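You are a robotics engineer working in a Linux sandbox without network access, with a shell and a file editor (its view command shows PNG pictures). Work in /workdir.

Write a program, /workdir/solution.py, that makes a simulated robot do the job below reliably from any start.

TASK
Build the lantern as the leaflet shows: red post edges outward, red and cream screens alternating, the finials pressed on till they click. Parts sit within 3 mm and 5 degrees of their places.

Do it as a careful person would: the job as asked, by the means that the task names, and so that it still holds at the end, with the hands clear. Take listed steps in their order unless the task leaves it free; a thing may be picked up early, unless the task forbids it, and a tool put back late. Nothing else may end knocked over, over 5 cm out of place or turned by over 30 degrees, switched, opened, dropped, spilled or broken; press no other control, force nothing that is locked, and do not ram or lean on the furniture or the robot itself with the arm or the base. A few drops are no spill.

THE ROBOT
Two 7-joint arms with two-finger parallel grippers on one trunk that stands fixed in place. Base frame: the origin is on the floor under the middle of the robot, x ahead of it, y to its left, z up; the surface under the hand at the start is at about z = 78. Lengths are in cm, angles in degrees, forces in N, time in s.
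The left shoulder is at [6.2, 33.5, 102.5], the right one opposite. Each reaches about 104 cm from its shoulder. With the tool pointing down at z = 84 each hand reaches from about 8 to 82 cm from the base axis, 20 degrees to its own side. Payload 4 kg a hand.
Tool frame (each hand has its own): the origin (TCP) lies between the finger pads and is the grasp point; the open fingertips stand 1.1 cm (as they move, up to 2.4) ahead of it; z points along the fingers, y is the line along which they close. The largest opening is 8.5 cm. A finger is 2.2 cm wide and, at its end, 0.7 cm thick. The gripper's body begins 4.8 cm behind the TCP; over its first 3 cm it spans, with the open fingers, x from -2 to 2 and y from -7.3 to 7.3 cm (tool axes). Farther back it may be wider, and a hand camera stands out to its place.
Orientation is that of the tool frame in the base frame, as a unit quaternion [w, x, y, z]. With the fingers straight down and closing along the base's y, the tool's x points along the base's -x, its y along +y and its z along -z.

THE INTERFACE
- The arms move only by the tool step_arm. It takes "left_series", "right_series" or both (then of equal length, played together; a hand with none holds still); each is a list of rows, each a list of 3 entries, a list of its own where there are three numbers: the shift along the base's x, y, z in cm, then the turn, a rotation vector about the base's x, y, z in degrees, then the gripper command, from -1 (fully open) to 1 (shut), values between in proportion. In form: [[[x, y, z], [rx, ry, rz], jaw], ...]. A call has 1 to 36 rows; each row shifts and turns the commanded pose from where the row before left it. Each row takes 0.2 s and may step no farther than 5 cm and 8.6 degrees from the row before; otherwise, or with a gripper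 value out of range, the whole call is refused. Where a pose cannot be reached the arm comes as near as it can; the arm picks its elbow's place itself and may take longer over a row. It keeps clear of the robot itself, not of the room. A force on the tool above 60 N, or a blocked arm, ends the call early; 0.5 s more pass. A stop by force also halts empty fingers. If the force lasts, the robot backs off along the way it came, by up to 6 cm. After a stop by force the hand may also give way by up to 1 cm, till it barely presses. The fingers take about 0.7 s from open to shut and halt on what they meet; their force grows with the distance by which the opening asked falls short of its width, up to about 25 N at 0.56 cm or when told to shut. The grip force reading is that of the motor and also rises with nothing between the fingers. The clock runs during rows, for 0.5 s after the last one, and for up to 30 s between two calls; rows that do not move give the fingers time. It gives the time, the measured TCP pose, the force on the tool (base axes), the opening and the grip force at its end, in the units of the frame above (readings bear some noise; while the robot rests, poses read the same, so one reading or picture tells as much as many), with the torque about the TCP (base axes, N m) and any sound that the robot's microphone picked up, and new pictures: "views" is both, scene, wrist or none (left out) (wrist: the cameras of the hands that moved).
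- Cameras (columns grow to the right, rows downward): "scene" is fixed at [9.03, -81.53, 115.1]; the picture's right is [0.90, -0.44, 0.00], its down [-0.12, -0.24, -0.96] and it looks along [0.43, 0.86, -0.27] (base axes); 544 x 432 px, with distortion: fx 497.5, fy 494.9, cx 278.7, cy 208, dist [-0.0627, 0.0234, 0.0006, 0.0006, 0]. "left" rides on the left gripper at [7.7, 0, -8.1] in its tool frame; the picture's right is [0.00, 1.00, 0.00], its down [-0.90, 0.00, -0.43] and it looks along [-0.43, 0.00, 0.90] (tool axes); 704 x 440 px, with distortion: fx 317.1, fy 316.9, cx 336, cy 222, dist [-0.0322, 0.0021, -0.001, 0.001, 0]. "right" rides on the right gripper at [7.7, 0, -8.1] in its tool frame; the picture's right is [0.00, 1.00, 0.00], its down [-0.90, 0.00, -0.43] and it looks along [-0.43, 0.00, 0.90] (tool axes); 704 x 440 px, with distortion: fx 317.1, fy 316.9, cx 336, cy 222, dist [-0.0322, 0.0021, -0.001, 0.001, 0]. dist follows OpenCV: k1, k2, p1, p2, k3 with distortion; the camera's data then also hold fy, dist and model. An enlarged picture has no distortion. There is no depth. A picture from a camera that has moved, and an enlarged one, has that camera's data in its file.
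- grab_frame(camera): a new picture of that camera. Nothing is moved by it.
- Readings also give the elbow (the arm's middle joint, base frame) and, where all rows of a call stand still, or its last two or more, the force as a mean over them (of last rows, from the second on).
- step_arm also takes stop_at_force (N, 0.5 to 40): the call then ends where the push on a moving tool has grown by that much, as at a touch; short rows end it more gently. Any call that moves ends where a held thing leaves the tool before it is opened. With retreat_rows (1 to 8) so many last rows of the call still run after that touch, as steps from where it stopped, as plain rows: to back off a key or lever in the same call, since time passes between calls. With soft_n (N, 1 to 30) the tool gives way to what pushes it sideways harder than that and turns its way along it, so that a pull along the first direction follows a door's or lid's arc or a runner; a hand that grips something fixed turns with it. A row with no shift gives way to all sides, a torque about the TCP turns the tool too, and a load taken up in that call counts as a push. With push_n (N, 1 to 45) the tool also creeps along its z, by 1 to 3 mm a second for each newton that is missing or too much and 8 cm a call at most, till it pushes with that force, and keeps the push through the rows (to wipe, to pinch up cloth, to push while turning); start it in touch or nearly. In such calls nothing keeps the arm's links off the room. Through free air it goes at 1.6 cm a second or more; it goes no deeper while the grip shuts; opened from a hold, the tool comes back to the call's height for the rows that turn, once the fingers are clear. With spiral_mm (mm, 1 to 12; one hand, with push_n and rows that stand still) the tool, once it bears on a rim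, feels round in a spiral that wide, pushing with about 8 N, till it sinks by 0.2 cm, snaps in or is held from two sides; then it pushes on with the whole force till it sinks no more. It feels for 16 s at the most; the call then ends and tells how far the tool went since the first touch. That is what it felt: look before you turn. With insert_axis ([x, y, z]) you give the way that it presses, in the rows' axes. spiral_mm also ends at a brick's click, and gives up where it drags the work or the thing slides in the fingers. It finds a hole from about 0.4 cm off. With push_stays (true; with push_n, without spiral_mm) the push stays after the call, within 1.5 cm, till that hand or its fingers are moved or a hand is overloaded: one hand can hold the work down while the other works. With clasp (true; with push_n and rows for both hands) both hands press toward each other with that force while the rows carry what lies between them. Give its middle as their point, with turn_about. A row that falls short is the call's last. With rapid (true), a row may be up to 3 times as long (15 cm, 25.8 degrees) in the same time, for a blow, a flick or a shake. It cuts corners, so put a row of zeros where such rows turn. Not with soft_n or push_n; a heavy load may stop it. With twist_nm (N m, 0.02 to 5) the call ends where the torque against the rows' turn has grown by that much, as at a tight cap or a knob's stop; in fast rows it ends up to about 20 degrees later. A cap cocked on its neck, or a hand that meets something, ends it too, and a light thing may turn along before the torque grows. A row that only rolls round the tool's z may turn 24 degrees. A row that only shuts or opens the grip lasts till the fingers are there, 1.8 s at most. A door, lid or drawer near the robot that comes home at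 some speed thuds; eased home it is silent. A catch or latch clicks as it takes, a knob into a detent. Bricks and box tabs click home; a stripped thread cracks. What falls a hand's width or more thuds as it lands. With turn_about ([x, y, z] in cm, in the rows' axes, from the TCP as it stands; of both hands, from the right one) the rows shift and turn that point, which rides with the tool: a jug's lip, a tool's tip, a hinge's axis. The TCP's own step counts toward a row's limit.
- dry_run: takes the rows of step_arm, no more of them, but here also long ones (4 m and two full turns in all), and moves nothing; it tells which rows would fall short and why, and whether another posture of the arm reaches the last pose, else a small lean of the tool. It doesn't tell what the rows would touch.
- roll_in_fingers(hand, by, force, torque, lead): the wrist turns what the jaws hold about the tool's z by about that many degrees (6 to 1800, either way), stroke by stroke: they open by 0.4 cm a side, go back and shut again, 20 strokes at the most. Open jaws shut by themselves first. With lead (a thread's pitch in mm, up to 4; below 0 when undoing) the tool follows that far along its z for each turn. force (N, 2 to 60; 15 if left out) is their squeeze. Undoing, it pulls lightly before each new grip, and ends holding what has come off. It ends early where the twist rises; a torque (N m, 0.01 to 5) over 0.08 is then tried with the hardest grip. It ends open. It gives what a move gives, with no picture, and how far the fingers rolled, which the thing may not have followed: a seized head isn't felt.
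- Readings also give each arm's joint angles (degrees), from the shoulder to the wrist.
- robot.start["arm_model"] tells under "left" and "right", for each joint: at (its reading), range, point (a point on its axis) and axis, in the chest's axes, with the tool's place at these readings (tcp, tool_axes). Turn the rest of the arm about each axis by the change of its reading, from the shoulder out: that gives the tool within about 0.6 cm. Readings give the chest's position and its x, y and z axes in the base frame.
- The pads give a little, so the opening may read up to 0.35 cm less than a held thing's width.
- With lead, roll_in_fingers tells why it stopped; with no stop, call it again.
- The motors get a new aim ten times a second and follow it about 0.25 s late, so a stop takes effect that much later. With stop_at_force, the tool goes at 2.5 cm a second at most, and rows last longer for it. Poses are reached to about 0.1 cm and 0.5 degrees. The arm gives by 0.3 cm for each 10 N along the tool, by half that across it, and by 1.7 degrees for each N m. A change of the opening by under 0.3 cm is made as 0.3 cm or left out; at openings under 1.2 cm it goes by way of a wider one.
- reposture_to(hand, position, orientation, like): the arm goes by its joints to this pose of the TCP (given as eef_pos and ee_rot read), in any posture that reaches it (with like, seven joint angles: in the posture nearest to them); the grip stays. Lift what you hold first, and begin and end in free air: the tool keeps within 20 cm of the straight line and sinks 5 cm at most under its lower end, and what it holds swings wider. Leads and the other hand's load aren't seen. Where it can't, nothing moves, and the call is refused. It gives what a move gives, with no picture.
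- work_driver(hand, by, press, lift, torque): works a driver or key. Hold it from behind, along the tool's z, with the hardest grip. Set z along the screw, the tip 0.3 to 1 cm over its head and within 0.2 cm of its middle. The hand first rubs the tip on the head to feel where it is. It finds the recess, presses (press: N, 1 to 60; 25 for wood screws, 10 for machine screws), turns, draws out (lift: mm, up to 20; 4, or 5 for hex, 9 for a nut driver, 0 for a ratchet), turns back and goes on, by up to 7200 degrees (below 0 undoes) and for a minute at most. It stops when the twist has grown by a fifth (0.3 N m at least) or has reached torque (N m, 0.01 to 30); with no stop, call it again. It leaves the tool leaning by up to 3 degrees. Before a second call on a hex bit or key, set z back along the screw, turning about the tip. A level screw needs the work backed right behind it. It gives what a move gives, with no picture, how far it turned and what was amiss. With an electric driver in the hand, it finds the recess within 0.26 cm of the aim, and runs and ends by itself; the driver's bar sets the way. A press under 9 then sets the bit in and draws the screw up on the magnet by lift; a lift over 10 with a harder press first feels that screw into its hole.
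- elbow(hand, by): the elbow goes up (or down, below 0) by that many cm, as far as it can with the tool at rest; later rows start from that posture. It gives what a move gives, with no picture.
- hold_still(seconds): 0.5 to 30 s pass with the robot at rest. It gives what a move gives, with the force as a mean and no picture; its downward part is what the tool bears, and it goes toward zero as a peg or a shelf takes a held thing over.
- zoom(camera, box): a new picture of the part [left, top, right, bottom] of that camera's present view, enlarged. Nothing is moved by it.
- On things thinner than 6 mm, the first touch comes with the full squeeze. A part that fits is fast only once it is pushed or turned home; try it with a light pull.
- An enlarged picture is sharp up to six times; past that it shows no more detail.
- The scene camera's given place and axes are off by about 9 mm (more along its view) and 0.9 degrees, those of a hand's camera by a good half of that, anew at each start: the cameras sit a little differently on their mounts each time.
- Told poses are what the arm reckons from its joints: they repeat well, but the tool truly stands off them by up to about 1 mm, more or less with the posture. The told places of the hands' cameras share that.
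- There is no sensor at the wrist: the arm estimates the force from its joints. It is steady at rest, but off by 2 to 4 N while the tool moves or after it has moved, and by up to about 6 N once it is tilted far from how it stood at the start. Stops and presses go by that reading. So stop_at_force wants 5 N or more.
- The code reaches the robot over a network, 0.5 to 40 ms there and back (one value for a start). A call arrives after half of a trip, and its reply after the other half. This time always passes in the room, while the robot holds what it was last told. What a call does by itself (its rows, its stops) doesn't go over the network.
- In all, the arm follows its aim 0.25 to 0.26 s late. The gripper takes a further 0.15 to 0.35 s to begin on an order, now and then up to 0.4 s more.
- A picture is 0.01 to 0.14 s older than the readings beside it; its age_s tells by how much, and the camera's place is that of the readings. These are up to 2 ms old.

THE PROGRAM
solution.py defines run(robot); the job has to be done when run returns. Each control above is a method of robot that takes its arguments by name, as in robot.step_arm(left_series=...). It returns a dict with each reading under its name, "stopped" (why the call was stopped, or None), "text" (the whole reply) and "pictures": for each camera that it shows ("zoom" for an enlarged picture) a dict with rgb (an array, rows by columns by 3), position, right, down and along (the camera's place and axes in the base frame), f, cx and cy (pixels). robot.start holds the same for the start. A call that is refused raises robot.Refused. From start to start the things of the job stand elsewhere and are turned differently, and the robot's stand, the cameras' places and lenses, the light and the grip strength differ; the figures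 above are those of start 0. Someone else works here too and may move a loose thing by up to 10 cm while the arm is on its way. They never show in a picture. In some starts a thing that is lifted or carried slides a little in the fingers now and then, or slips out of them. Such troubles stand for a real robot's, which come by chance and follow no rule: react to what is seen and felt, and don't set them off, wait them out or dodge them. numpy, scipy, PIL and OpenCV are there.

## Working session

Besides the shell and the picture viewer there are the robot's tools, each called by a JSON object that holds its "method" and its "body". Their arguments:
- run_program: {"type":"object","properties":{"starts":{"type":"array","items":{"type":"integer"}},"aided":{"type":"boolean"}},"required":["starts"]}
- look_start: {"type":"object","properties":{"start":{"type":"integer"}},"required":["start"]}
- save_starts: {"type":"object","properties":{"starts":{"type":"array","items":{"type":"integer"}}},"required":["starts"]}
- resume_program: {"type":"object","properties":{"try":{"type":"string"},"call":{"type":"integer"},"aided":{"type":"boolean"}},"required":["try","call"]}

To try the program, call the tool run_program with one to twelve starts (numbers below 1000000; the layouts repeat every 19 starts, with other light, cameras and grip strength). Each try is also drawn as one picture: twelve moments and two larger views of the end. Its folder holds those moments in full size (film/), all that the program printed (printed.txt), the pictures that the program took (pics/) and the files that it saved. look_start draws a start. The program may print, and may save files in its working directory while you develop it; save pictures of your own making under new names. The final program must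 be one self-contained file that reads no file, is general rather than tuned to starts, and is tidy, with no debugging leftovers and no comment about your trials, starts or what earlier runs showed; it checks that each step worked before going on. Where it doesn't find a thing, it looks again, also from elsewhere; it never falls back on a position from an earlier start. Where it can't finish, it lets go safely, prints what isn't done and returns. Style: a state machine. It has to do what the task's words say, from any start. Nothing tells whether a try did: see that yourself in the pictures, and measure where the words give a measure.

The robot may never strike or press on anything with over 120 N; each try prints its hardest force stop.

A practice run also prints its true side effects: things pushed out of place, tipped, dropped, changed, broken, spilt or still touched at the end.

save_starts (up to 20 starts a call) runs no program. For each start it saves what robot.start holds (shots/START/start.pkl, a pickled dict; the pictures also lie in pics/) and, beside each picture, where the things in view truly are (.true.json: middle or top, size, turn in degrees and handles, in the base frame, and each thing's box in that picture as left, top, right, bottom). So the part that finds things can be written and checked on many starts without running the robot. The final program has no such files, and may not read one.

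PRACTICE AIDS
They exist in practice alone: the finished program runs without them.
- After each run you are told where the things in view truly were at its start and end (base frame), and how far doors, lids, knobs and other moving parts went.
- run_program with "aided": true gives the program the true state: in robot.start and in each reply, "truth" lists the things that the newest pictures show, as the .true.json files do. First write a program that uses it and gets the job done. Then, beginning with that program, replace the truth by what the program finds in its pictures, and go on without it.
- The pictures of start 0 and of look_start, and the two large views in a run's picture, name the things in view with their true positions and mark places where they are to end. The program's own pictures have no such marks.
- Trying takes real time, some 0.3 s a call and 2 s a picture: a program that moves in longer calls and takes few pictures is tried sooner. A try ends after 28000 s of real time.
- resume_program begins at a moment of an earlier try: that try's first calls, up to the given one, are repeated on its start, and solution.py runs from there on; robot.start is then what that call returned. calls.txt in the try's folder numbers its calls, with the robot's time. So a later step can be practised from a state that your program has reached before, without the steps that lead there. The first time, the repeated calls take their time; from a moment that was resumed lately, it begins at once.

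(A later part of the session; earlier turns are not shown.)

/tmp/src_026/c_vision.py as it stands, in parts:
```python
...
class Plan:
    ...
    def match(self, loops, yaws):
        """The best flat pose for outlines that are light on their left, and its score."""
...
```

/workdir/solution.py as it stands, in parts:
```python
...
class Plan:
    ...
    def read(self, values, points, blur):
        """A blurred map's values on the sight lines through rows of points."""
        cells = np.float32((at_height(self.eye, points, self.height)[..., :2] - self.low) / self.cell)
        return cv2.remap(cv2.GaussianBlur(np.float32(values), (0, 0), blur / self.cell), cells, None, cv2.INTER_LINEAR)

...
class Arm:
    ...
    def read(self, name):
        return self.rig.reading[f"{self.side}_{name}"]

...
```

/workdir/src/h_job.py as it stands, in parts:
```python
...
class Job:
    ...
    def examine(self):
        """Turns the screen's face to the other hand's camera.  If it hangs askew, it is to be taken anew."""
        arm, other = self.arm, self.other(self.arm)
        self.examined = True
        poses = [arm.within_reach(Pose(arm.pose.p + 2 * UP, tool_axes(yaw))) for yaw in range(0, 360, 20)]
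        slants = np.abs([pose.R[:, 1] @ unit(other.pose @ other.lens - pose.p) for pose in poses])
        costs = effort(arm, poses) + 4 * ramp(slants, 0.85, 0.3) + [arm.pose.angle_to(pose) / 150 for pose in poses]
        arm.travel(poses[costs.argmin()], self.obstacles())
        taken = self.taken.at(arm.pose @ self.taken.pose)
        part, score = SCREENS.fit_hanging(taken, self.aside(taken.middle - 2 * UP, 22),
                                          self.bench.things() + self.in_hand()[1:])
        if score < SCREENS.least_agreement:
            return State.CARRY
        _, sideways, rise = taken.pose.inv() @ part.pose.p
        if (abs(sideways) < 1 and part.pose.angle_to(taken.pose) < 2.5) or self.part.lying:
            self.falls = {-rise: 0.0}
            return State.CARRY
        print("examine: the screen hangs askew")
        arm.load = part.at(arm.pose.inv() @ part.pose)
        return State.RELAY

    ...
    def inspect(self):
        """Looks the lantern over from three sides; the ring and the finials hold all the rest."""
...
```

```bash
cd /workdir && grep -n "def see_load" -A48 src/d_arm.py; grep -n "class Screen" -A75 src/e_parts.py
```

```text
372:    def see_load(self, taken, views, aside, others, falls):
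373-        """Measures how the part has slid in the fingers since it was taken; gives its fall.
374-
375-        The hand's own views show a slide sideways; a fall is judged only with views from aside.
376-        Those also help with a screen, which its own camera sees on edge.
377-        """
378-        closing = self.pose.R[:, 1]
379-        level = unit(np.cross(UP, closing))
380-        pads = Pose(self.pose @ [0, 0, fingertip(self.width) - 1],
381-                    np.column_stack([level, closing, np.cross(level, closing)]))
382-        held, others = taken.at(self.pose @ taken.pose), [*others, Thing(fingers_shape(self.width), self.pose)]
383-        blurs = {**dict.fromkeys(views, 0.06), **dict.fromkeys(aside, 0.13)}
384-        if aside:
385-            held, fall = find_slip(held, blurs, others, pads, falls, self.grasp.sag)
386-        else:
387-            fall = min(falls, key=falls.get)
388-            held = held.at(held.pose.shifted(fall * pads.axis))
389-        if fall < 0.7 and held.shape is not SCREEN:
390-            blurs = dict.fromkeys(views, 0.06)
391-        steps = slides(np.arange(-0.95, 0.96, 0.05))
392-        step = steps[np.argmax(slide_merits(held, blurs, others, pads, steps) - oddness(steps[:, 0]))]
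393-        held = fit(held.at(held.pose.nudged(step, pads)), views, (0.015, 0.05, 0.015, 0.2, 0.05, 0.5), others, pads)[0]
394-        steps = slides(np.arange(-0.12, 0.125, 0.01))
395-        merits = slide_merits(held, dict.fromkeys(views, 0.025), others, pads, steps)
396-        self.load = held.at(self.pose.inv() @ held.pose.nudged(steps[np.argmax(merits - 3 * steps[:, 0] ** 2)], pads))
397-        return fall
398-
399-    def sees(self, pose, points, others):
400-        """The share of the points that the camera would show from that pose of the tool."""
401-        eye, blocks = pose @ self.lens, [Thing(fingers_shape(self.width if self.load else self.gap), pose), *others]
402-        if self.load:
403-            blocks.append(self.load.at(pose @ self.load.pose))
404-        seen = unit(points - eye) @ (pose.R @ self.gaze) > math.cos(math.radians(32))
405-        for thing in blocks:
406-            seen &= ~thing.hides(points, eye, 0.1 if thing not in others else -0.05)
407-        return seen.mean()
408-
409-    def facing(self, point, distance, yaw, tilt):
410-        """The tool's pose with the camera that far from the point and looking at it."""
411-        axes = tool_axes(yaw, tilt)
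412-        return Pose(point - axes @ (distance * self.gaze + self.lens), axes)
413-
414-
267:class Screen(TallKind):
268-    name, shape, hand = "screen", SCREEN, "right"
269-    entry, hover, height, symmetry, close_up = POST_BODY, POST_BODY + PIN + 5.5, SCREEN_HEIGHT, 180, 12.0
270-    sag, gate, approach, home, stand_back = 5.0, 5.7, PIN + 0.9, 1.0, 1.2
271-    ledges, centre = (POST_BODY, POST_BODY + PIN), Pose([0, 0, SCREEN_HEIGHT / 2])
272-    astray, leaning = [Pose(shift * Y) for shift in (0, -1.5, 1.5, -3, 3)], (0.3, 0.8, 0.8, 2, 8, 3)
273-    upended = centre @ Pose(R=turn([180, 0, 0])) @ centre.inv()
274-
275-    def fits(self, part, views, others, scale):
276-        if part.pose.lean < UPRIGHT:
277-            return [Fit(part, views, (0.08, 0.25, 0.03, 0.15, 1.0, 0.7), others)]
278-        return [Fit(part, views, (0.2, 0.2, 0.2, 1.5, 1.5, 1.5), others, part.pose @ self.centre)]
279-
280-    def merit(self, fitted):
281-        return fitted.score + 0.5 * self.framed(fitted.thing, fitted.views, fitted.others)
282-
283-    def focus(self, part):
284-        return part.pose @ [0, 0, SCREEN_HEIGHT], 10.0
285-
286-    def grasps(self, part):
287-        grasps = []
288-        for sag in (self.sag, self.sag - 1.2):
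289-            grasps += both_ways(vec(0, 0, SCREEN_HEIGHT - sag), -Z, X, 0.39, 1.3, 2 * (self.sag - sag), sag=sag)
290-        sides = ((X, 0.9, SCREEN_WIDTH, 0), (X, 0.12, SCREEN_WIDTH, 1), (Y, -0.7, 0.39, 0))
291-        for (axis, depth, width, cost), end, along in itertools.product(sides, (-1, 1), (2.6, 4.2)):
292-            if part.pose.lean > 25 and abs(part.pose.R[2] @ axis) > 0.4:
293-                down = -np.sign(part.pose.R[2] @ axis) * axis
294-                tip = self.centre.p + end * along * Z + depth * down
295-                grasps += self.by_the_side(tip, down, width, 1.5, cost + along / 4, end)[:1 if 0 < depth < 0.2 else 3]
296-        return grasps
297-
298-    def fit_hanging(self, part, views, others):
299-        """A held screen as it may have slid and swung in its own plane, and its agreement."""
300-        def fits(start, steps, slack):
301-            frames = [start.pose @ self.centre @ Pose([0, y, z], turn([angle, 0, 0])) for y, z, angle in steps]
302-            return [Fit(part.at(frame @ self.centre.inv()), views, slack, others, frame) for frame in frames]
303-
304-        far = itertools.product(np.linspace(-4.5, 4.5, 7), np.linspace(-4.5, 1.5, 5), range(-48, 49, 12))
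305-        rough = self.best_of(fits(part, far, (0.02, 0.5, 0.5, 4, 0.1, 0.1)))
306-        near = itertools.product((0, -0.6, 0.6), (0, -0.6, 0.6), (0, -5, 5))
307-        best = self.best_of(fits(rough.thing, near, (0.06, 0.2, 0.2, 1.5, 0.3, 0.3)))
308-        return best.thing, best.score * (self.framed(best.thing, views, others) > 0.6)
309-
310-    def fallen(self, views, wood, middle, others):
311-        """First guesses at the screens whose panels show whole in one of the views."""
312-        guesses = []
313-        for view in views:
314-            for frame in find_rectangles(view, SCREEN_WIDTH - 1.2, SCREEN_HEIGHT - 1.2):
315-                part = Thing(SCREEN, frame @ self.centre.inv())
316-                part = part if frame.lean < 90 else part.at(part.pose @ self.upended)
317-                fresh = all(norm(frame.p - guess.frame.p) > 1.5 or abs(frame.R[:, 0] @ guess.start.R[:, 0]) < 0.98
318-                            for guess in guesses)
319-                if fresh and -2 < part.corners[:, 2].min() - TABLE_Z < 6:
320-                    sight = Pose(frame.p, swing(UP, view.eye - frame.p))
321-                    guesses.append(Fit(part, views, (0.2, 0.2, 1, 5, 5, 1.5), others, sight))
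322-        return [guess.search(1.0).search(0.7).polish().thing for guess in guesses]
323-
324-    @staticmethod
325-    def faces(part, views):
326-        """The views that show it other than on edge, each with the pose of the face that it shows."""
327-        slants = [unit(view.eye - part.middle) @ part.pose.R[:, 0] for view in views]
328-        return [(view, part.pose @ Pose(math.copysign(0.25, slant) * X))
329-                for view, slant in zip(views, slants) if abs(slant) > 0.15]
330-
331-    def framed(self, part, views, others):
332-        """The share of its frame that looks darker than the panel beside it."""
333-        sides = [(y * (SCREEN_WIDTH / 2 - 0.3), z, -y, 0) for y in (-1, 1) for z in np.linspace(1.5, 10.3, 12)]
334-        ends = [(y, SCREEN_HEIGHT / 2 + z * 5.6, 0, -z) for z in (-1, 1) for y in np.linspace(-2.2, 2.2, 8)]
335-        marks, darker = np.array(sides + ends), []
336-        for view, face in self.faces(part, views):
337-            frame, panel = (face @ np.pad(marks[:, :2] + step * marks[:, 2:], ((0, 0), (1, 0))) for step in (0, 0.6))
338-            seen = view.shows(frame, others) & view.shows(panel, others)
339-            frame, panel = (view.sample(view.project(points))[seen, 0] for points in (frame, panel))
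340-            darker += list(1.25 * frame < panel)
341-        return (sum(darker) + 1) / (len(darker) + 2)
342-
```

```bash
cd /workdir && python3 - <<'E'
import glob,re,collections
# statistics of misses by part over the dev runs 027 and 029
c=collections.Counter(); tot=collections.Counter(); mx=collections.Counter()
for f in sorted(glob.glob('runs/02[79]_start*/log.txt')):
    cur=None; per=collections.Counter()
    for l in open(f):
        m=re.match(r'== (\w+) #\d+ t\d+ real\d+ (.*?)@(-?\d+)',l)
        if m:
            cur=(m.group(2).split()[-1],m.group(3))
            if m.group(1)=='CHECK': tot[cur[0]]+=1
        if 'MISS' in l: per[cur]+=1; c[cur[0]]+=1
    bad={k:v for k,v in per.items() if v>=2}
    if bad: print(f[5:16],bad)
print(tot,c)
E
```

```text
027_start68 {('screen', '-30'): 18}
027_start69 {('screen', '-150'): 2}
029_start78 {('screen', '-30'): 3}
Counter({'post': 144, 'screen': 141, 'finial': 138, 'candle': 24, 'ring': 23}) Counter({'screen': 30, 'post': 3, 'finial': 2, 'ring': 1})
```

```bash
cd /workdir && n=$(grep -n "MISS 1" runs/028_start3/log.txt | head -1 | cut -d: -f1); sed -n "$((n-14)),$((n+56))p" runs/028_start3/log.txt | grep -E "see_load|lower|MISS|==|fit_hang|refit" | cut -c1-210; echo; n=$(grep -n "MISS 1" runs/027_start69/log.txt | head -1 | cut -d: -f1); sed -n "$((n-14)),$((n+46))p" runs/027_start69/log.txt | grep -E "see_load|lower|MISS|==|fit_hang|refit" | cut -c1-210; grep -n "def find_slip" -B22 -A25 src/c_vision.py
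```

```text
== ALIGN #267 t434 real638 red screen@150 
      see_load [0.92] ('SCREEN [ 43.32  -2.09 100.21] az-5 ln0.4 ERR[-0.07 -0.04  0.31] tyaw-95.0 ttilt0', 'fall 0.00', 'slid', array([ 0.04, -0.04, -0.03]), array([ 0.28, -0.  ,  0.3 ]))
      refit_base [0.7] (True, 'BASE [50.42 -1.5  80.7 ] az26 ln0.0 ERR[ 0.02 -0.    0.05] tyaw-95.0 ttilt0')
== INSERT #270 t434 real642 red screen@150 
      lower [] h 14.84 foot [0. 0.]
      lower [] h 12.29 foot [0.02 0.04]
      withdraw [] MISS 1 sunk 0.00 falls {np.float64(0.29): np.float64(0.03)}
== CARRY #274 t446 real656 red screen@150 
== ALIGN #276 t448 real658 red screen@150 
      see_load [0.94] ('SCREEN [43.44 -2.3  99.91] az-4 ln0.2 ERR[-0.07 -0.08  0.01] tyaw-94.0 ttilt0', 'fall 0.29', 'slid', array([-0.03, -0.03,  0.26]), array([ 0.18, -0.  ,  0.3 ]))
      refit_base [0.71] (True, 'BASE [50.44 -1.49 80.7 ] az26 ln0.0 ERR[0.04 0.01 0.05] tyaw-95.0 ttilt0')
== INSERT #279 t448 real662 red screen@150 
      lower [] h 14.75 foot [ 0.02 -0.05]
      lower [] h 12.05 foot [ 0.02 -0.01]
      withdraw [] MISS 2 sunk 0.29 falls {np.float64(0.34): np.float64(0.0)}
== CARRY #283 t460 real678 red screen@150 
== ALIGN #285 t463 real683 red screen@150 
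      see_load [0.93] ('SCREEN [ 43.4   -2.24 100.14] az-4 ln0.3 ERR[-0.09 -0.17 -0.06] tyaw-94.0 ttilt0', 'fall 0.34', 'slid', array([-0.09, -0.03,  0.31]), array([ 0.18, -0.  ,  0.23]))
== EXAMINE #288 t463 real686 red screen@150 
      fit_hanging [] 0.90 SCREEN [ 43.47  -2.2  102.18] az-70 ln0.1 ERR[-0.02  0.01  0.08] tyaw-160.0 ttilt0
== CARRY #291 t467 real698 red screen@150 
== ALIGN #293 t476 real709 red screen@150 
      see_load [0.92] ('SCREEN [ 43.53  -2.08 100.24] az-4 ln0.2 ERR[ 0.01 -0.1   0.04] tyaw-94.0 ttilt0', 'fall 0.24', 'slid', array([-0.04, -0.  ,  0.22]), array([ 0.16,  0.  , -0.36]))
      refit_base [0.71] (True, 'BASE [50.43 -1.49 80.7 ] az26 ln0.0 ERR[0.03 0.01 0.05] tyaw-95.0 ttilt0')
== INSERT #296 t476 real712 red screen@150 
      lower [] h 14.79 foot [-0.05  0.03]
      lower [] h 11.08 foot [-0.05  0.01]
      lower [] h 0.05 foot [-0.08  0.02]
      refit_base [0.67] (True, 'BASE [50.39 -1.53 80.7 ] az26 ln0.0 ERR[-0.01 -0.03  0.05] tyaw-95.0 ttilt0')
== CHECK #303 t496 real741 red screen@150 
== NEXT #304 t496 real742 red screen@150 
== CHOOSE #304 t496 real742 cream screen@-30 
== TAKE #304 t496 real742 cream screen@-30 SCREEN [ 52.4  -23.48  78.84] az2 ln0.2 ERR[-0.02  0.02  0.04] tyaw-88.0 ttilt0 tool [ 52.37 -23.47  88.05] fingers [ 0. -0. -1.] cost 0.0 direct True

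== ALIGN #296 t500 real860 cream screen@90 
      see_load [0.88] ('SCREEN [ 38.44   3.99 100.19] az-60 ln0.3 ERR[-0.15 -0.04 -0.01] tyaw-151.0 ttilt0', 'fall 0.00', 'slid', array([-0.14,  0.01, -0.  ]), array([ 0.07,  0.  , -0.65]))
      refit_base [0.76] (True, 'BASE [42.96 -1.3  80.7 ] az29 ln0.0 ERR[-0.04  0.1   0.05] tyaw-91.0 ttilt0')
== INSERT #299 t500 real865 cream screen@90 
      lower [] h 14.78 foot [ 0.02 -0.01]
      lower [] h 11.98 foot [0.04 0.06]
      withdraw [] MISS 1 sunk 0.00 falls {np.float64(-0.02): np.float64(0.0)}
== CARRY #303 t512 real882 cream screen@90 
== ALIGN #305 t515 real885 cream screen@90 
      see_load [0.9] ('SCREEN [ 38.48   4.13 100.3 ] az-61 ln0.2 ERR[-0.11 -0.09  0.  ] tyaw-151.0 ttilt0', 'fall -0.02', 'slid', array([-0.14, -0.02, -0.03]), array([ 0.1 ,  0.01, -0.54]))
      refit_base [0.77] (True, 'BASE [42.95 -1.3  80.7 ] az29 ln0.0 ERR[-0.05  0.1   0.05] tyaw-91.0 ttilt0')
== INSERT #308 t515 real889 cream screen@90 
      lower [] h 14.78 foot [-0.02  0.01]
      lower [] h 11.14 foot [-0.    0.03]
      lower [] h 0.07 foot [0.01 0.04]
      refit_base [0.64] (True, 'BASE [42.98 -1.32 80.7 ] az29 ln0.0 ERR[-0.02  0.08  0.05] tyaw-91.0 ttilt0')
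== CHECK #316 t535 real930 cream screen@90 
== NEXT #317 t535 real931 cream screen@90 
== CHOOSE #317 t535 real931 cream screen@-150 
== TAKE #317 t535 real931 cream screen@-150 SCREEN [ 60.76 -19.8   78.8 ] az0 ln0.2 ERR[-0.12  0.1  -0.  ] tyaw-90.0 ttilt0 tool [ 60.8 -19.8  88. ] fingers [-0. -0. -1.] cost 0.0 direct True
== CARRY #325 t548 real948 cream screen@-150 
== ALIGN #327 t552 real956 cream screen@-150 
      see_load [0.64] ('SCREEN [ 40.08  -7.61 100.14] az60 ln0.4 ERR[-0.56  0.4   0.04] tyaw-31.0 ttilt0', 'fall 0.00', 'slid', array([ 0.52,  0.02, -0.02]), array([-0.04,  0.  , -0.5 ]))
      refit_base [0.74] (True, 'BASE [42.97 -1.31 80.7 ] az29 ln0.0 ERR[-0.03  0.09  0.05] tyaw-91.0 ttilt0')
227-    Only edges that such steps shift count, strong ones most, and each view has about the same
228-    say however few of them it shows.
229-    """
230-    merits = np.zeros(len(steps))
231-    reach = 0.3 + np.abs(steps).max(0)[:3] @ [1, 0, 0.5]
232-    for trace in traces_of(thing, list(blurs), others, reach):
233-        jacobian = trace.jacobian(pads.R, pads.p)
234-        telling, misleading = norm(jacobian[:, [0, 2]]) / trace.scale, jacobian[:, 1] / trace.scale
235-        weights = np.minimum(2 * telling, 1) ** 2 * telling ** 2 / (telling ** 2 + 0.1 * misleading ** 2 + 1e-9)
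236-        some = np.flatnonzero(weights > 0.05)
237-        some = some[::1 + len(some) // 120]
238-        if len(some):
239-            blur = max(1.0, blurs[trace.view] * trace.scale)
240-            bell = -0.5 * (np.arange(-int(2.5 * blur), int(2.5 * blur) + 1) / blur) ** 2
241-            strength = (trace.peaks * trace.contrast ** 2 / (9 + trace.contrast ** 2))[some]
242-            ridge = np.exp(ndimage.grey_dilation(np.log(strength + 1e-4), structure=bell[None],
243-                                                 mode="constant", cval=-9))
244-            columns = np.clip(np.rint(jacobian[some] @ steps.T).astype(int) + trace.half, 0, 2 * trace.half)
245-            merits += weights[some] @ np.take_along_axis(ridge, columns, 1) / (weights[some].sum() + 3)
246-    return merits
247-
248-
249:def find_slip(thing, blurs, others, pads, falls, deepest):
250-    """Where a held part has slid to, and how far down that is.
251-
252-    falls are the likely ones, each with what speaks against it.  Any other fall has to show
253-    much better than all of those.
254-    """
255-    local = slides(np.arange(-0.9, 0.91, 0.05), np.arange(-0.5, 0.49, 0.1))
256-    finds = []
257-    for middle in np.arange(-0.5, deepest + 0.6):
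258-        anchor, down = thing.pose.shifted(middle * pads.axis), middle + local[:, 2]
259-        merits = slide_merits(thing.at(anchor), blurs, others, pads, local) - oddness(local[:, 0])
260-        finds.append((merits.max() - 0.14, anchor.nudged(local[merits.argmax()], pads), down[merits.argmax()]))
261-        for fall, doubt in falls.items():
262-            like = np.where(np.abs(down - fall) < 0.6, merits - doubt, -9)
263-            finds.append((like.max(), thing.pose.shifted(fall * pads.axis), fall))
264-    _, pose, fall = max(finds, key=lambda each: each[0])
265-    return thing.at(pose), fall
266-
267-
268-def sweep(thing, view, others):
269-    """Slides and turns an upright thing over the table; gives it at the places where the view
270-    shows its edges best."""
271-    cell, count = 0.5, 24
272-    light = cv2.GaussianBlur(np.log(view.rgb + 12), (0, 0), max(0.8, 0.3 * cell * view.scale(thing.middle)))
273-    down, right = (slope.mean(-1) for slope in np.gradient(light, axis=(0, 1)))
274-    slope = np.float32(np.stack([right, down, 0 * down], -1) / np.hypot(np.hypot(right, down), 0.03)[..., None])
```

```bash
cd /workdir && python3 - <<'E'
exec(open('/workdir/dev/ed.py').read())
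import inspect; print(inspect.getsource(sub) if False else open('/workdir/dev/ed.py').read())
E
sed -i 's/            self.falls = {-rise: 0.0}/            self.falls = {self.sunk if abs(rise + self.sunk) < 0.3 else -rise: 0.0}/' src/h_job.py
grep -n "self.falls = {self.sunk if" src/h_job.py
python3 dev/build.py final; awk 'length>120' solution.py; python3 /tmp/unused.py 2>&1 | tail; grep -nE "open\(|pickle|truth|_D\b|debug|TODO|start [0-9]|trial|earlier run" solution.py; grep -n "print(" solution.py; sed -n 1,40p solution.py; cp solution.py dev/solution_030.py; rm -rf /tmp/src_030; cp -r src /tmp/src_030
```

```text
def sub(p,a,b):
    p='/workdir/src/'+p if '/' not in p else p
    s=open(p).read(); assert s.count(a)==1,(p,a[:80],s.count(a)); open(p,'w').write(s.replace(a,b))
def between(p,a,b,new):
    p='/workdir/src/'+p if '/' not in p else p
    s=open(p).read(); assert s.count(a)==1,(p,a[:80],s.count(a)); i=s.index(a); j=s.index(b,i+1) if b else len(s); open(p,'w').write(s[:i]+new+s[j:])

456:            self.falls = {self.sunk if abs(rise + self.sunk) < 0.3 else -rise: 0.0}
2837 lines
arg unused fits views 1581
arg unused fits others 1581
arg unused fits scale 1581
arg unused merit fitted 1585
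arg unused fits scale 1678
arg unused fallen wood 1713
arg unused fallen middle 1713
arg unused grasps part 1765
UNDEFINED self top
UNDEFINED seat top
2306:                print(f"{state.name.lower()}: {setback}")
2313:        print("not done: " + ", ".join(undone) if undone else "the lantern is built")
2704:        print("examine: the screen hangs askew")
"""Builds the six-sided lantern in the leaflet's order.

Candle, posts, red screens, cream screens, top ring, finials.  Things are found by fitting
their outlines to the pictures of the hand cameras, whose mounts are measured first.  Every
part is looked at before it is taken, in the fingers before it is set in, and again after.
A part that has been moved or has fallen is searched for; a fallen post or screen is passed
from hand to hand to bring it upright.  Lengths are in cm, angles in degrees, forces in N.
"""
import contextlib
import copy
import enum
import functools
import itertools
import math

import cv2
import numpy as np
from scipy import ndimage
from scipy.spatial.transform import Rotation

# ------------------------------------------------------------------------------ geometry

UP = np.array([0.0, 0.0, 1.0])
TOOL_DOWN = np.diag([-1.0, 1.0, -1.0])


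def vec(*values):
    return np.array(values, float)


def norm(v):
    return np.linalg.norm(v, axis=-1)


def unit(v):
    return v / np.maximum(norm(v), 1e-12)[..., None]


def wrap(angle, period=360.0):
    return (angle + period / 2) % period - period / 2
```

{"method": "run_program", "body": {"starts": [84,85,86,87,88,89,90,91,92,93,94,95]}}

```text
start 84: the program ran to its end; ended at 1154 s after 729 calls; force stops 0; side effects: none; picture: runs/030_start84/film.png
truly, at the start (base frame, cm): lantern base middle [55.0, -1.8, 79.3], turned 16.0 degrees; battery candle middle [44.7, 20.0, 82.8], turned -166.0 degrees; top ring middle [44.3, -28.1, 80.5], turned -87.0 degrees; lantern post middle [53.0, 32.1, 86.7], turned -90.0 degrees; lantern screen middle [57.1, -32.7, 84.7], turned -87.0 degrees; lantern post middle [53.0, 25.1, 86.7], turned -90.0 degrees; lantern screen middle [56.6, -22.3, 84.7], turned -87.0 degrees; lantern post middle [53.0, 18.1, 86.7], turned -90.0 degrees; lantern screen middle [61.1, -22.1, 84.7], turned -87.0 degrees; lantern post middle [60.0, 32.1, 86.7], turned -90.0 degrees; lantern screen middle [61.6, -32.5, 84.7], turned -87.0 degrees; lantern post middle [60.0, 25.1, 86.7], turned -90.0 degrees; lantern screen middle [66.1, -32.3, 84.7], turned -87.0 degrees; lantern post middle [60.0, 18.1, 86.7], turned -90.0 degrees; lantern screen middle [65.6, -21.9, 84.7], turned -87.0 degrees; brass finial middle [39.0, 33.5, 80.0], turned -90.0 degrees
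truly, at the end (base frame, cm): lantern base middle [51.3, -2.3, 79.3], turned 15.0 degrees; battery candle middle [51.4, -2.2, 83.2], turned 74.0 degrees; top ring middle [51.3, -2.3, 93.2], turned -105.0 degrees; lantern post middle [43.7, -4.4, 87.0], turned -165.0 degrees; lantern screen middle [53.2, -9.0, 86.6], turned -164.0 degrees; lantern post middle [56.9, -7.9, 87.0], turned -45.0 degrees; lantern screen middle [58.1, -4.1, 86.6], turned -105.0 degrees; lantern post middle [53.3, 5.3, 87.0], turned 75.0 degrees; lantern screen middle [44.7, -0.5, 86.6], turned -105.0 degrees; lantern post middle [49.3, -9.9, 87.1], turned -106.0 degrees; lantern screen middle [49.5, 4.4, 86.6], turned -165.0 degrees; lantern post middle [58.9, -0.3, 87.0], turned 15.0 degrees; lantern screen middle [56.2, 2.6, 86.6], turned -45.0 degrees; lantern post middle [45.8, 3.2, 87.0], turned 134.0 degrees; lantern screen middle [46.4, -7.2, 86.6], turned -44.0 degrees; brass finial middle [59.1, -0.2, 95.0], turned -89.0 degrees
take: the part slipped out of the fingers
the lantern is built

start 85: the program ran to its end; ended at 900 s after 602 calls; force stops 0; side effects: none; picture: runs/030_start85/film.png
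truly, at the start (base frame, cm): lantern base middle [51.1, -2.1, 79.3], turned 14.0 degrees; battery candle middle [41.5, 15.2, 82.8], turned -173.0 degrees; top ring middle [39.3, -26.4, 80.5], turned -92.0 degrees; lantern post middle [48.0, 32.1, 86.7], turned -90.0 degrees; lantern screen middle [51.6, -32.0, 84.7], turned -92.0 degrees; lantern post middle [48.0, 25.1, 86.7], turned -90.0 degrees; lantern screen middle [51.9, -21.6, 84.7], turned -92.0 degrees; lantern post middle [48.0, 18.1, 86.7], turned -90.0 degrees; lantern screen middle [56.4, -21.7, 84.7], turned -92.0 degrees; lantern post middle [55.0, 32.1, 86.7], turned -90.0 degrees; lantern screen middle [56.1, -32.1, 84.7], turned -92.0 degrees; lantern post middle [55.0, 25.1, 86.7], turned -90.0 degrees; lantern screen middle [60.6, -32.3, 84.7], turned -92.0 degrees; lantern post middle [55.0, 18.1, 86.7], turned -90.0 degrees; lantern screen middle [60.9, -21.9, 84.7], turned -92.0 degrees; brass finial middle [31.7, 18.1, 79.7], turned -179.0 degrees
truly, at the end (base frame, cm): lantern base middle [51.1, -2.1, 79.3], turned 14.0 degrees; battery candle middle [51.0, -2.2, 83.2], turned -174.0 degrees; top ring middle [51.1, -2.1, 93.2], turned -107.0 degrees; lantern post middle [43.4, -3.9, 87.0], turned -167.0 degrees; lantern screen middle [56.1, 2.7, 86.6], turned -47.0 degrees; lantern post middle [48.8, -9.6, 87.0], turned -107.0 degrees; lantern screen middle [57.8, -4.1, 86.6], turned -107.0 degrees; lantern post middle [53.3, 5.5, 87.0], turned 74.0 degrees; lantern screen middle [44.5, -0.1, 86.6], turned -106.0 degrees; lantern post middle [58.7, -0.3, 87.0], turned 14.0 degrees; lantern screen middle [49.5, 4.7, 86.6], turned -166.0 degrees; lantern post middle [56.5, -7.8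, 87.1], turned -47.0 degrees; lantern screen middle [52.7, -8.9, 86.6], turned -166.0 degrees; lantern post middle [45.7, 3.6, 87.1], turned 133.0 degrees; lantern screen middle [46.0, -6.9, 86.6], turned -47.0 degrees; brass finial middle [43.3, -3.9, 95.0], turned 74.0 degrees
take: the fingers did not get the finial
take: the finial is not where it was
take: the part slipped out of the fingers
the lantern is built

start 86: the program ran to its end; ended at 952 s after 598 calls; force stops 0; side effects: none; picture: runs/030_start86/film.png
truly, at the start (base frame, cm): lantern base middle [68.2, -6.7, 79.3], turned 108.0 degrees; battery candle middle [52.8, 3.0, 80.0], turned 1.0 degrees; top ring middle [54.0, -32.1, 80.5], turned -93.0 degrees; lantern post middle [63.0, 27.1, 86.7], turned -90.0 degrees; lantern screen middle [66.2, -38.0, 84.7], turned -93.0 degrees; lantern post middle [63.0, 20.1, 86.7], turned -90.0 degrees; lantern screen middle [66.8, -27.6, 84.7], turned -93.0 degrees; lantern post middle [63.0, 13.1, 86.7], turned -90.0 degrees; lantern screen middle [71.3, -27.8, 84.7], turned -93.0 degrees; lantern post middle [70.0, 27.1, 86.7], turned -90.0 degrees; lantern screen middle [70.7, -38.2, 84.7], turned -93.0 degrees; lantern post middle [70.0, 20.1, 86.7], turned -90.0 degrees; lantern screen middle [75.2, -38.4, 84.7], turned -93.0 degrees; lantern post middle [70.0, 13.1, 86.7], turned -90.0 degrees; lantern screen middle [75.8, -28.0, 84.7], turned -93.0 degrees; brass finial middle [58.4, 27.9, 79.7], turned 1.0 degrees
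truly, at the end (base frame, cm): lantern base middle [51.1, -3.3, 79.3], turned 105.0 degrees; battery candle middle [51.1, -3.3, 83.2], turned -162.0 degrees; top ring middle [51.1, -3.2, 93.2], turned -76.0 degrees; lantern post middle [58.7, -5.3, 87.0], turned -15.0 degrees; lantern screen middle [57.9, -1.5, 86.6], turned -75.0 degrees; lantern post middle [56.7, 2.2, 87.0], turned 44.0 degrees; lantern screen middle [53.0, 3.5, 86.6], turned -15.0 degrees; lantern post middle [53.1, -10.9, 87.1], turned -75.0 degrees; lantern screen middle [46.3, 1.7, 86.6], turned -135.0 degrees; lantern post middle [45.5, -8.8, 87.0], turned -134.0 degrees; lantern screen middle [56.0, -8.1, 86.6], turned -136.0 degrees; lantern post middle [49.1, 4.4, 87.1], turned 105.0 degrees; lantern screen middle [49.4, -9.9, 86.6], turned -15.0 degrees; lantern post middle [43.6, -1.2, 87.0], turned 165.0 degrees; lantern screen middle [44.3, -5.0, 86.6], turned -76.0 degrees; brass finial middle [43.4, -1.1, 95.0], turned -149.0 degrees
the lantern is built

start 87: the program ran to its end; ended at 860 s after 536 calls; force stops 0; side effects: none; picture: runs/030_start87/film.png
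truly, at the start (base frame, cm): lantern base middle [39.2, -9.1, 79.3], turned -171.0 degrees; battery candle middle [35.9, 5.4, 82.0], turned 93.0 degrees; top ring middle [40.1, -33.8, 80.5], turned -88.0 degrees; lantern post middle [48.0, 27.2, 86.7], turned -90.0 degrees; lantern screen middle [52.8, -38.4, 84.7], turned -88.0 degrees; lantern post middle [48.0, 20.2, 86.7], turned -90.0 degrees; lantern screen middle [52.4, -28.0, 84.7], turned -88.0 degrees; lantern post middle [48.0, 13.2, 86.7], turned -90.0 degrees; lantern screen middle [56.9, -27.8, 84.7], turned -88.0 degrees; lantern post middle [55.0, 27.2, 86.7], turned -90.0 degrees; lantern screen middle [57.3, -38.2, 84.7], turned -88.0 degrees; lantern post middle [55.0, 20.2, 86.7], turned -90.0 degrees; lantern screen middle [61.8, -38.0, 84.7], turned -88.0 degrees; lantern post middle [55.0, 13.2, 86.7], turned -90.0 degrees; lantern screen middle [61.4, -27.7, 84.7], turned -88.0 degrees; brass finial middle [31.4, 27.9, 79.7], turned -39.0 degrees
truly, at the end (base frame, cm): lantern base middle [39.2, -9.1, 79.3], turned -171.0 degrees; battery candle middle [39.1, -9.1, 83.2], turned 102.0 degrees; top ring middle [39.2, -9.1, 93.2], turned -111.0 degrees; lantern post middle [31.5, -10.3, 87.0], turned -171.0 degrees; lantern screen middle [32.8, -6.5, 86.6], turned -111.0 degrees; lantern post middle [44.2, -15.2, 87.0], turned -51.0 degrees; lantern screen middle [38.2, -2.2, 86.6], turned -171.0 degrees; lantern post middle [42.1, -1.8, 87.0], turned 69.0 degrees; lantern screen middle [40.3, -15.9, 86.6], turned -171.0 degrees; lantern post middle [36.4, -16.4, 87.0], turned -111.0 degrees; lantern screen middle [33.8, -13.4, 86.6], turned -51.0 degrees; lantern post middle [47.0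, -7.9, 87.0], turned 9.0 degrees; lantern screen middle [44.6, -4.7, 86.6], turned -51.0 degrees; lantern post middle [34.3, -2.9, 87.1], turned 128.0 degrees; lantern screen middle [45.7, -11.5, 86.6], turned -111.0 degrees; brass finial middle [31.3, -10.3, 95.0], turned 147.0 degrees
the lantern is built

start 88: the program ran to its end; ended at 916 s after 583 calls; force stops 0; side effects: none; picture: runs/030_start88/film.png
truly, at the start (base frame, cm): lantern base middle [43.0, -1.4, 79.3], turned -91.0 degrees; battery candle middle [32.0, 22.4, 82.8], turned -45.0 degrees; top ring middle [39.4, -25.2, 80.5], turned -90.0 degrees; lantern post middle [48.0, 32.1, 86.7], turned -90.0 degrees; lantern screen middle [51.9, -30.4, 84.7], turned -90.0 degrees; lantern post middle [48.0, 25.1, 86.7], turned -90.0 degrees; lantern screen middle [51.8, -20.0, 84.7], turned -90.0 degrees; lantern post middle [48.0, 18.1, 86.7], turned -90.0 degrees; lantern screen middle [56.3, -19.9, 84.7], turned -90.0 degrees; lantern post middle [55.0, 32.1, 86.7], turned -90.0 degrees; lantern screen middle [56.4, -30.3, 84.7], turned -90.0 degrees; lantern post middle [55.0, 25.1, 86.7], turned -90.0 degrees; lantern screen middle [60.9, -30.3, 84.7], turned -90.0 degrees; lantern post middle [55.0, 18.1, 86.7], turned -90.0 degrees; lantern screen middle [60.8, -19.9, 84.7], turned -90.0 degrees; brass finial middle [34.5, 32.3, 79.7], turned 169.0 degrees
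truly, at the end (base frame, cm): lantern base middle [43.0, -1.4, 79.3], turned -91.0 degrees; battery candle middle [43.0, -1.5, 83.2], turned -31.0 degrees; top ring middle [43.0, -1.4, 93.2], turned -91.0 degrees; lantern post middle [43.2, 6.5, 87.1], turned 89.0 degrees; lantern screen middle [46.6, 4.6, 86.6], turned -31.0 degrees; lantern post middle [49.9, 2.5, 87.0], turned 29.0 degrees; lantern post middle [42.9, -9.3, 87.0], turned -90.0 degrees; lantern screen middle [36.1, -1.2, 86.6], turned -91.0 degrees; lantern post middle [49.8, -5.4, 87.1], turned -31.0 degrees; lantern screen middle [39.7, 4.7, 86.6], turned -151.0 degrees; lantern post middle [36.3, 2.7, 87.1], turned 149.0 degrees; lantern screen middle [46.4, -7.4, 86.6], turned -151.0 degrees; lantern post middle [36.1, -5.2, 87.0], turned -151.0 degrees; lantern screen middle [39.4, -7.4, 86.6], turned -31.0 degrees; brass finial middle [42.9, -9.4, 95.0], turned 163.0 degrees; brass finial middle [36.0, -5.3, 95.0], turned 163.0 degrees
take: the finial lies otherwise than it seemed
the lantern is built

start 89: the program ran to its end; ended at 964 s after 597 calls; force stops 0; side effects: none; picture: runs/030_start89/film.png
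truly, at the start (base frame, cm): lantern base middle [55.6, -6.6, 79.3], turned -89.0 degrees; battery candle middle [43.7, 15.9, 82.8], turned 137.0 degrees; top ring middle [49.3, -34.5, 80.5], turned -87.0 degrees; lantern post middle [58.0, 27.1, 86.7], turned -90.0 degrees; lantern screen middle [62.1, -39.0, 84.7], turned -87.0 degrees; lantern post middle [58.0, 20.1, 86.7], turned -90.0 degrees; lantern screen middle [61.6, -28.6, 84.7], turned -87.0 degrees; lantern post middle [58.0, 13.1, 86.7], turned -90.0 degrees; lantern screen middle [66.1, -28.4, 84.7], turned -87.0 degrees; lantern post middle [65.0, 27.1, 86.7], turned -90.0 degrees; lantern screen middle [66.6, -38.8, 84.7], turned -87.0 degrees; lantern post middle [65.0, 20.1, 86.7], turned -90.0 degrees; lantern screen middle [71.1, -38.6, 84.7], turned -87.0 degrees; lantern post middle [65.0, 13.1, 86.7], turned -90.0 degrees; lantern screen middle [70.5, -28.2, 84.7], turned -87.0 degrees; brass finial middle [41.6, 29.2, 79.7], turned 55.0 degrees
truly, at the end (base frame, cm): lantern base middle [51.0, -3.7, 79.3], turned -86.0 degrees; battery candle middle [51.0, -3.6, 83.2], turned 6.0 degrees; top ring middle [50.9, -3.7, 93.2], turned -86.0 degrees; lantern post middle [51.6, -11.6, 87.1], turned -87.0 degrees; lantern screen middle [47.1, 2.0, 86.6], turned -146.0 degrees; lantern post middle [44.5, -8.1, 87.0], turned -146.0 degrees; lantern screen middle [53.9, 2.6, 86.6], turned -26.0 degrees; lantern post middle [50.4, 4.1, 87.0], turned 94.0 degrees; lantern screen middle [57.9, -3.2, 86.6], turned -86.0 degrees; lantern post middle [57.5, 0.7, 87.0], turned 34.0 degrees; lantern screen middle [54.9, -9.5, 86.6], turned -146.0 degrees; lantern post middle [58.1, -7.2, 87.0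], turned -26.0 degrees; lantern screen middle [48.0, -10.0, 86.6], turned -26.0 degrees; lantern post middle [43.9, -0.3, 87.0], turned 154.0 degrees; lantern screen middle [44.1, -4.2, 86.6], turned -86.0 degrees; brass finial middle [44.4, -8.2, 95.0], turned 65.0 degrees
the lantern is built

start 90: the program ran to its end; ended at 1004 s after 630 calls; force stops 0; side effects: none; picture: runs/030_start90/film.png
truly, at the start (base frame, cm): lantern base middle [48.5, -2.0, 79.3], turned -82.0 degrees; battery candle middle [34.1, 14.8, 82.8], turned -128.0 degrees; top ring middle [39.4, -27.0, 80.5], turned -91.0 degrees; lantern post middle [48.0, 32.1, 86.7], turned -90.0 degrees; lantern screen middle [51.8, -32.4, 84.7], turned -91.0 degrees; lantern post middle [48.0, 25.1, 86.7], turned -90.0 degrees; lantern screen middle [52.0, -22.0, 84.7], turned -91.0 degrees; lantern post middle [48.0, 18.1, 86.7], turned -90.0 degrees; lantern screen middle [56.5, -22.1, 84.7], turned -91.0 degrees; lantern post middle [55.0, 32.1, 86.7], turned -90.0 degrees; lantern screen middle [56.3, -32.5, 84.7], turned -91.0 degrees; lantern post middle [55.0, 25.1, 86.7], turned -90.0 degrees; lantern screen middle [60.8, -32.6, 84.7], turned -91.0 degrees; lantern post middle [55.0, 18.1, 86.7], turned -90.0 degrees; lantern screen middle [61.0, -22.2, 84.7], turned -91.0 degrees; brass finial middle [34.0, 33.5, 80.0], turned -90.0 degrees
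truly, at the end (base frame, cm): lantern base middle [48.5, -2.0, 79.3], turned -82.0 degrees; battery candle middle [48.4, -1.9, 83.2], turned -119.0 degrees; top ring middle [48.5, -2.0, 93.2], turned -82.0 degrees; lantern post middle [49.6, -9.7, 87.0], turned -83.0 degrees; lantern screen middle [55.4, -1.0, 86.6], turned -82.0 degrees; lantern post middle [55.8, -4.9, 87.1], turned -22.0 degrees; lantern screen middle [52.9, -7.4, 86.6], turned -142.0 degrees; lantern post middle [41.2, 1.0, 87.1], turned 158.0 degrees; lantern screen middle [45.9, -8.3, 86.6], turned -22.0 degrees; lantern post middle [42.3, -6.8, 87.0], turned -142.0 degrees; lantern screen middle [51.1, 4.5, 86.6], turned -22.0 degrees; lantern post middle [54.7, 2.9, 87.0], turned 38.0 degrees; lantern screen middle [44.3, 3.6, 86.6], turned -142.0 degrees; lantern post middle [47.4, 5.8, 87.0], turned 98.0 degrees; lantern screen middle [41.7, -3.0, 86.6], turned -82.0 degrees; brass finial middle [55.9, -4.9, 95.0], turned -97.0 degrees
take: the finial lies otherwise than it seemed
the lantern is built

start 91: the program ran to its end; ended at 935 s after 585 calls; force stops 0; side effects: none; picture: runs/030_start91/film.png
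truly, at the start (base frame, cm): lantern base middle [53.2, -1.9, 79.3], turned 168.0 degrees; battery candle middle [36.4, 15.3, 82.8], turned 11.0 degrees; top ring middle [39.8, -27.2, 80.5], turned -95.0 degrees; lantern post middle [48.0, 32.1, 86.7], turned -90.0 degrees; lantern screen middle [51.8, -33.5, 84.7], turned -95.0 degrees; lantern post middle [48.0, 25.1, 86.7], turned -90.0 degrees; lantern screen middle [52.8, -23.1, 84.7], turned -95.0 degrees; lantern post middle [48.0, 18.1, 86.7], turned -90.0 degrees; lantern screen middle [57.2, -23.5, 84.7], turned -95.0 degrees; lantern post middle [55.0, 32.1, 86.7], turned -90.0 degrees; lantern screen middle [56.3, -33.9, 84.7], turned -95.0 degrees; lantern post middle [55.0, 25.1, 86.7], turned -90.0 degrees; lantern screen middle [60.8, -34.3, 84.7], turned -95.0 degrees; lantern post middle [55.0, 18.1, 86.7], turned -90.0 degrees; lantern screen middle [61.7, -23.9, 84.7], turned -95.0 degrees; brass finial middle [34.0, 33.5, 80.0], turned -90.0 degrees
truly, at the end (base frame, cm): lantern base middle [51.3, -2.7, 79.3], turned 168.0 degrees; battery candle middle [51.4, -2.5, 83.2], turned -76.0 degrees; top ring middle [51.4, -2.7, 93.2], turned -72.0 degrees; lantern post middle [59.1, -4.2, 87.0], turned -12.0 degrees; lantern screen middle [46.2, 2.0, 86.6], turned -131.0 degrees; lantern post middle [48.9, 4.8, 87.1], turned 108.0 degrees; lantern screen middle [56.6, -7.3, 86.6], turned -131.0 degrees; lantern post middle [56.6, 3.2, 87.0], turned 48.0 degrees; lantern screen middle [50.0, -9.5, 86.6], turned 169.0 degrees; lantern post middle [53.9, -10.2, 87.1], turned -72.0 degrees; lantern screen middle [52.8, 4.1, 86.6], turned -12.0 degrees; lantern post middle [46.2, -8.5, 87.0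], turned -132.0 degrees; lantern screen middle [58.0, -0.4, 86.6], turned -71.0 degrees; lantern post middle [43.7, -1.1, 87.0], turned 169.0 degrees; lantern screen middle [44.8, -4.8, 86.6], turned -72.0 degrees; brass finial middle [56.7, 3.3, 95.0], turned -72.0 degrees
take: the finial is not where it was
the lantern is built

start 92: the program ran to its end; ended at 933 s after 577 calls; force stops 0; side effects: none; picture: runs/030_start92/film.png
truly, at the start (base frame, cm): lantern base middle [48.1, -2.1, 79.3], turned -179.0 degrees; battery candle middle [32.1, 18.7, 82.8], turned 37.0 degrees; top ring middle [38.8, -30.0, 80.5], turned -89.0 degrees; lantern post middle [48.0, 32.1, 86.7], turned -90.0 degrees; lantern screen middle [51.4, -34.8, 84.7], turned -89.0 degrees; lantern post middle [48.0, 25.1, 86.7], turned -90.0 degrees; lantern screen middle [51.2, -24.4, 84.7], turned -89.0 degrees; lantern post middle [48.0, 18.1, 86.7], turned -90.0 degrees; lantern screen middle [55.7, -24.3, 84.7], turned -89.0 degrees; lantern post middle [55.0, 32.1, 86.7], turned -90.0 degrees; lantern screen middle [55.9, -34.7, 84.7], turned -89.0 degrees; lantern post middle [55.0, 25.1, 86.7], turned -90.0 degrees; lantern screen middle [60.4, -34.6, 84.7], turned -89.0 degrees; lantern post middle [55.0, 18.1, 86.7], turned -90.0 degrees; lantern screen middle [60.2, -24.2, 84.7], turned -89.0 degrees; brass finial middle [32.2, 28.5, 79.7], turned 87.0 degrees
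truly, at the end (base frame, cm): lantern base middle [48.1, -2.1, 79.3], turned -179.0 degrees; battery candle middle [48.0, -2.0, 83.2], turned 53.0 degrees; top ring middle [48.1, -2.1, 93.2], turned -59.0 degrees; lantern post middle [44.3, -8.9, 87.0], turned -119.0 degrees; lantern post middle [56.0, -1.9, 87.0], turned 1.0 degrees; lantern screen middle [42.2, -5.6, 86.6], turned -59.0 degrees; lantern post middle [51.9, 4.8, 87.0], turned 61.0 degrees; lantern screen middle [48.3, -8.9, 86.6], turned -179.0 degrees; lantern post middle [44.1, 4.7, 87.1], turned 120.0 degrees; lantern screen middle [54.2, -5.4, 86.6], turned -119.0 degrees; lantern post middle [52.2, -8.8, 87.1], turned -59.0 degrees; lantern screen middle [54.1, 1.6, 86.6], turned -59.0 degrees; lantern post middle [40.3, -2.2, 87.0], turned -179.0 degrees; lantern screen middle [48.0, 4.9, 86.6], turned -179.0 degrees; brass finial middle [44.0, 4.9, 95.0], turned -133.0 degrees; brass finial middle [40.1, -2.2, 95.0], turned 29.0 degrees
the lantern is built

start 93: the program ran to its end; ended at 918 s after 571 calls; force stops 0; side effects: none; picture: runs/030_start93/film.png
truly, at the start (base frame, cm): lantern base middle [46.8, -6.9, 79.3], turned 93.0 degrees; battery candle middle [37.7, 3.0, 80.0], turned -178.0 degrees; top ring middle [38.9, -32.8, 80.5], turned -89.0 degrees; lantern post middle [48.0, 27.1, 86.7], turned -90.0 degrees; lantern screen middle [51.5, -37.7, 84.7], turned -89.0 degrees; lantern post middle [48.0, 20.1, 86.7], turned -90.0 degrees; lantern screen middle [51.3, -27.3, 84.7], turned -89.0 degrees; lantern post middle [48.0, 13.1, 86.7], turned -90.0 degrees; lantern screen middle [55.8, -27.3, 84.7], turned -89.0 degrees; lantern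 post middle [55.0, 27.1, 86.7], turned -90.0 degrees; lantern screen middle [56.0, -37.7, 84.7], turned -89.0 degrees; lantern post middle [55.0, 20.1, 86.7], turned -90.0 degrees; lantern screen middle [60.5, -37.6, 84.7], turned -89.0 degrees; lantern post middle [55.0, 13.1, 86.7], turned -90.0 degrees; lantern screen middle [60.3, -27.2, 84.7], turned -89.0 degrees; brass finial middle [36.0, 30.0, 79.7], turned -69.0 degrees
truly, at the end (base frame, cm): lantern base middle [46.8, -6.9, 79.3], turned 93.0 degrees; battery candle middle [46.8, -6.8, 83.2], turned -168.0 degrees; top ring middle [46.8, -6.9, 93.2], turned -87.0 degrees; lantern post middle [40.2, -11.2, 87.0], turned -147.0 degrees; lantern screen middle [43.6, -13.0, 86.6], turned -27.0 degrees; lantern post middle [39.7, -3.3, 87.0], turned 154.0 degrees; lantern screen middle [49.9, -0.6, 86.6], turned -27.0 degrees; lantern post middle [53.3, -2.5, 87.0], turned 34.0 degrees; lantern screen middle [43.0, -1.0, 86.6], turned -147.0 degrees; lantern post middle [46.3, 1.0, 87.1], turned 93.0 degrees; lantern screen middle [50.7, -12.6, 86.6], turned -147.0 degrees; lantern post middle [47.2, -14.7, 87.1], turned -86.0 degrees; lantern post middle [53.8, -10.4, 87.0], turned -27.0 degrees; lantern screen middle [39.8, -7.2, 86.6], turned -86.0 degrees; brass finial middle [40.1, -11.3, 95.0], turned 151.0 degrees; brass finial middle [54.0, -10.4, 95.0], turned -161.0 degrees
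the lantern is built

start 94: the program ran to its end; ended at 919 s after 583 calls; force stops 0; side effects: none; picture: runs/030_start94/film.png
truly, at the start (base frame, cm): lantern base middle [39.5, -1.2, 79.3], turned 108.0 degrees; battery candle middle [38.0, 18.1, 82.8], turned -79.0 degrees; top ring middle [38.9, -28.1, 80.5], turned -87.0 degrees; lantern post middle [48.1, 31.6, 86.7], turned -89.0 degrees; lantern screen middle [51.6, -32.7, 84.7], turned -87.0 degrees; lantern post middle [48.2, 24.6, 86.7], turned -89.0 degrees; lantern screen middle [51.1, -22.3, 84.7], turned -87.0 degrees; lantern post middle [48.3, 17.6, 86.7], turned -89.0 degrees; lantern screen middle [55.6, -22.1, 84.7], turned -87.0 degrees; lantern post middle [55.1, 31.7, 86.7], turned -89.0 degrees; lantern screen middle [56.1, -32.5, 84.7], turned -87.0 degrees; lantern post middle [55.2, 24.7, 86.7], turned -89.0 degrees; lantern screen middle [60.6, -32.2, 84.7], turned -87.0 degrees; lantern post middle [55.3, 17.7, 86.7], turned -89.0 degrees; lantern screen middle [60.1, -21.8, 84.7], turned -87.0 degrees; brass finial middle [32.5, 27.4, 79.7], turned -44.0 degrees
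truly, at the end (base frame, cm): lantern base middle [39.5, -1.2, 79.3], turned 108.0 degrees; battery candle middle [39.4, -1.2, 83.2], turned -76.0 degrees; top ring middle [39.5, -1.2, 93.2], turned -72.0 degrees; lantern post middle [34.2, -7.0, 87.0], turned -132.0 degrees; lantern screen middle [34.4, 3.5, 86.6], turned -132.0 degrees; lantern post middle [47.2, -2.8, 87.0], turned -13.0 degrees; lantern screen middle [41.0, 5.6, 86.6], turned -12.0 degrees; lantern post middle [44.8, 4.7, 87.0], turned 48.0 degrees; lantern screen middle [38.0, -8.0, 86.6], turned -12.0 degrees; lantern post middle [31.8, 0.5, 87.0], turned 168.0 degrees; lantern screen middle [44.6, -5.9, 86.6], turned -132.0 degrees; lantern post middle [41.9, -8.7, 87.1], turned -72.0 degrees; lantern post middle [37.1, 6.3, 87.1], turned 108.0 degrees; lantern screen middle [32.8, -3.3, 86.6], turned -72.0 degrees; brass finial middle [37.0, 6.5, 95.0], turned 47.0 degrees; brass finial middle [44.9, 4.8, 95.0], turned -162.0 degrees
the lantern is built

start 95: the program ran to its end; ended at 1028 s after 635 calls; force stops 0; side effects: none; picture: runs/030_start95/film.png
truly, at the start (base frame, cm): lantern base middle [44.6, -2.9, 79.3], turned 13.0 degrees; battery candle middle [39.5, 8.4, 80.0], turned -16.0 degrees; top ring middle [40.1, -27.8, 80.5], turned -95.0 degrees; lantern post middle [48.0, 32.1, 86.7], turned -90.0 degrees; lantern screen middle [52.1, -34.0, 84.7], turned -95.0 degrees; lantern post middle [48.0, 25.1, 86.7], turned -90.0 degrees; lantern screen middle [52.9, -23.6, 84.7], turned -95.0 degrees; lantern post middle [48.0, 18.1, 86.7], turned -90.0 degrees; lantern screen middle [57.4, -24.0, 84.7], turned -95.0 degrees; lantern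 post middle [55.0, 32.1, 86.7], turned -90.0 degrees; lantern screen middle [56.6, -34.3, 84.7], turned -95.0 degrees; lantern post middle [55.0, 25.1, 86.7], turned -90.0 degrees; lantern screen middle [61.1, -34.7, 84.7], turned -95.0 degrees; lantern post middle [55.0, 18.1, 86.7], turned -90.0 degrees; lantern screen middle [61.9, -24.3, 84.7], turned -95.0 degrees; brass finial middle [32.2, 19.0, 79.7], turned -72.0 degrees
truly, at the end (base frame, cm): lantern base middle [44.6, -2.9, 79.3], turned 13.0 degrees; battery candle middle [44.6, -2.9, 83.2], turned 76.0 degrees; top ring middle [44.6, -2.9, 93.2], turned -107.0 degrees; lantern post middle [36.9, -4.7, 87.0], turned -167.0 degrees; lantern screen middle [46.2, -9.7, 86.6], turned -166.0 degrees; lantern post middle [42.4, -10.4, 87.0], turned -109.0 degrees; lantern screen middle [43.0, 3.9, 86.6], turned -166.0 degrees; lantern post middle [46.9, 4.6, 87.0], turned 73.0 degrees; lantern screen middle [37.9, -0.9, 86.6], turned -107.0 degrees; lantern post middle [52.3, -1.1, 87.0], turned 13.0 degrees; lantern screen middle [51.2, -4.9, 86.6], turned -107.0 degrees; lantern post middle [50.0, -8.6, 87.1], turned -47.0 degrees; lantern screen middle [49.6, 1.8, 86.6], turned -47.0 degrees; lantern post middle [39.2, 2.8, 87.1], turned 132.0 degrees; lantern screen middle [39.6, -7.6, 86.6], turned -46.0 degrees; brass finial middle [50.1, -8.8, 95.0], turned 57.0 degrees
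the lantern is built
```

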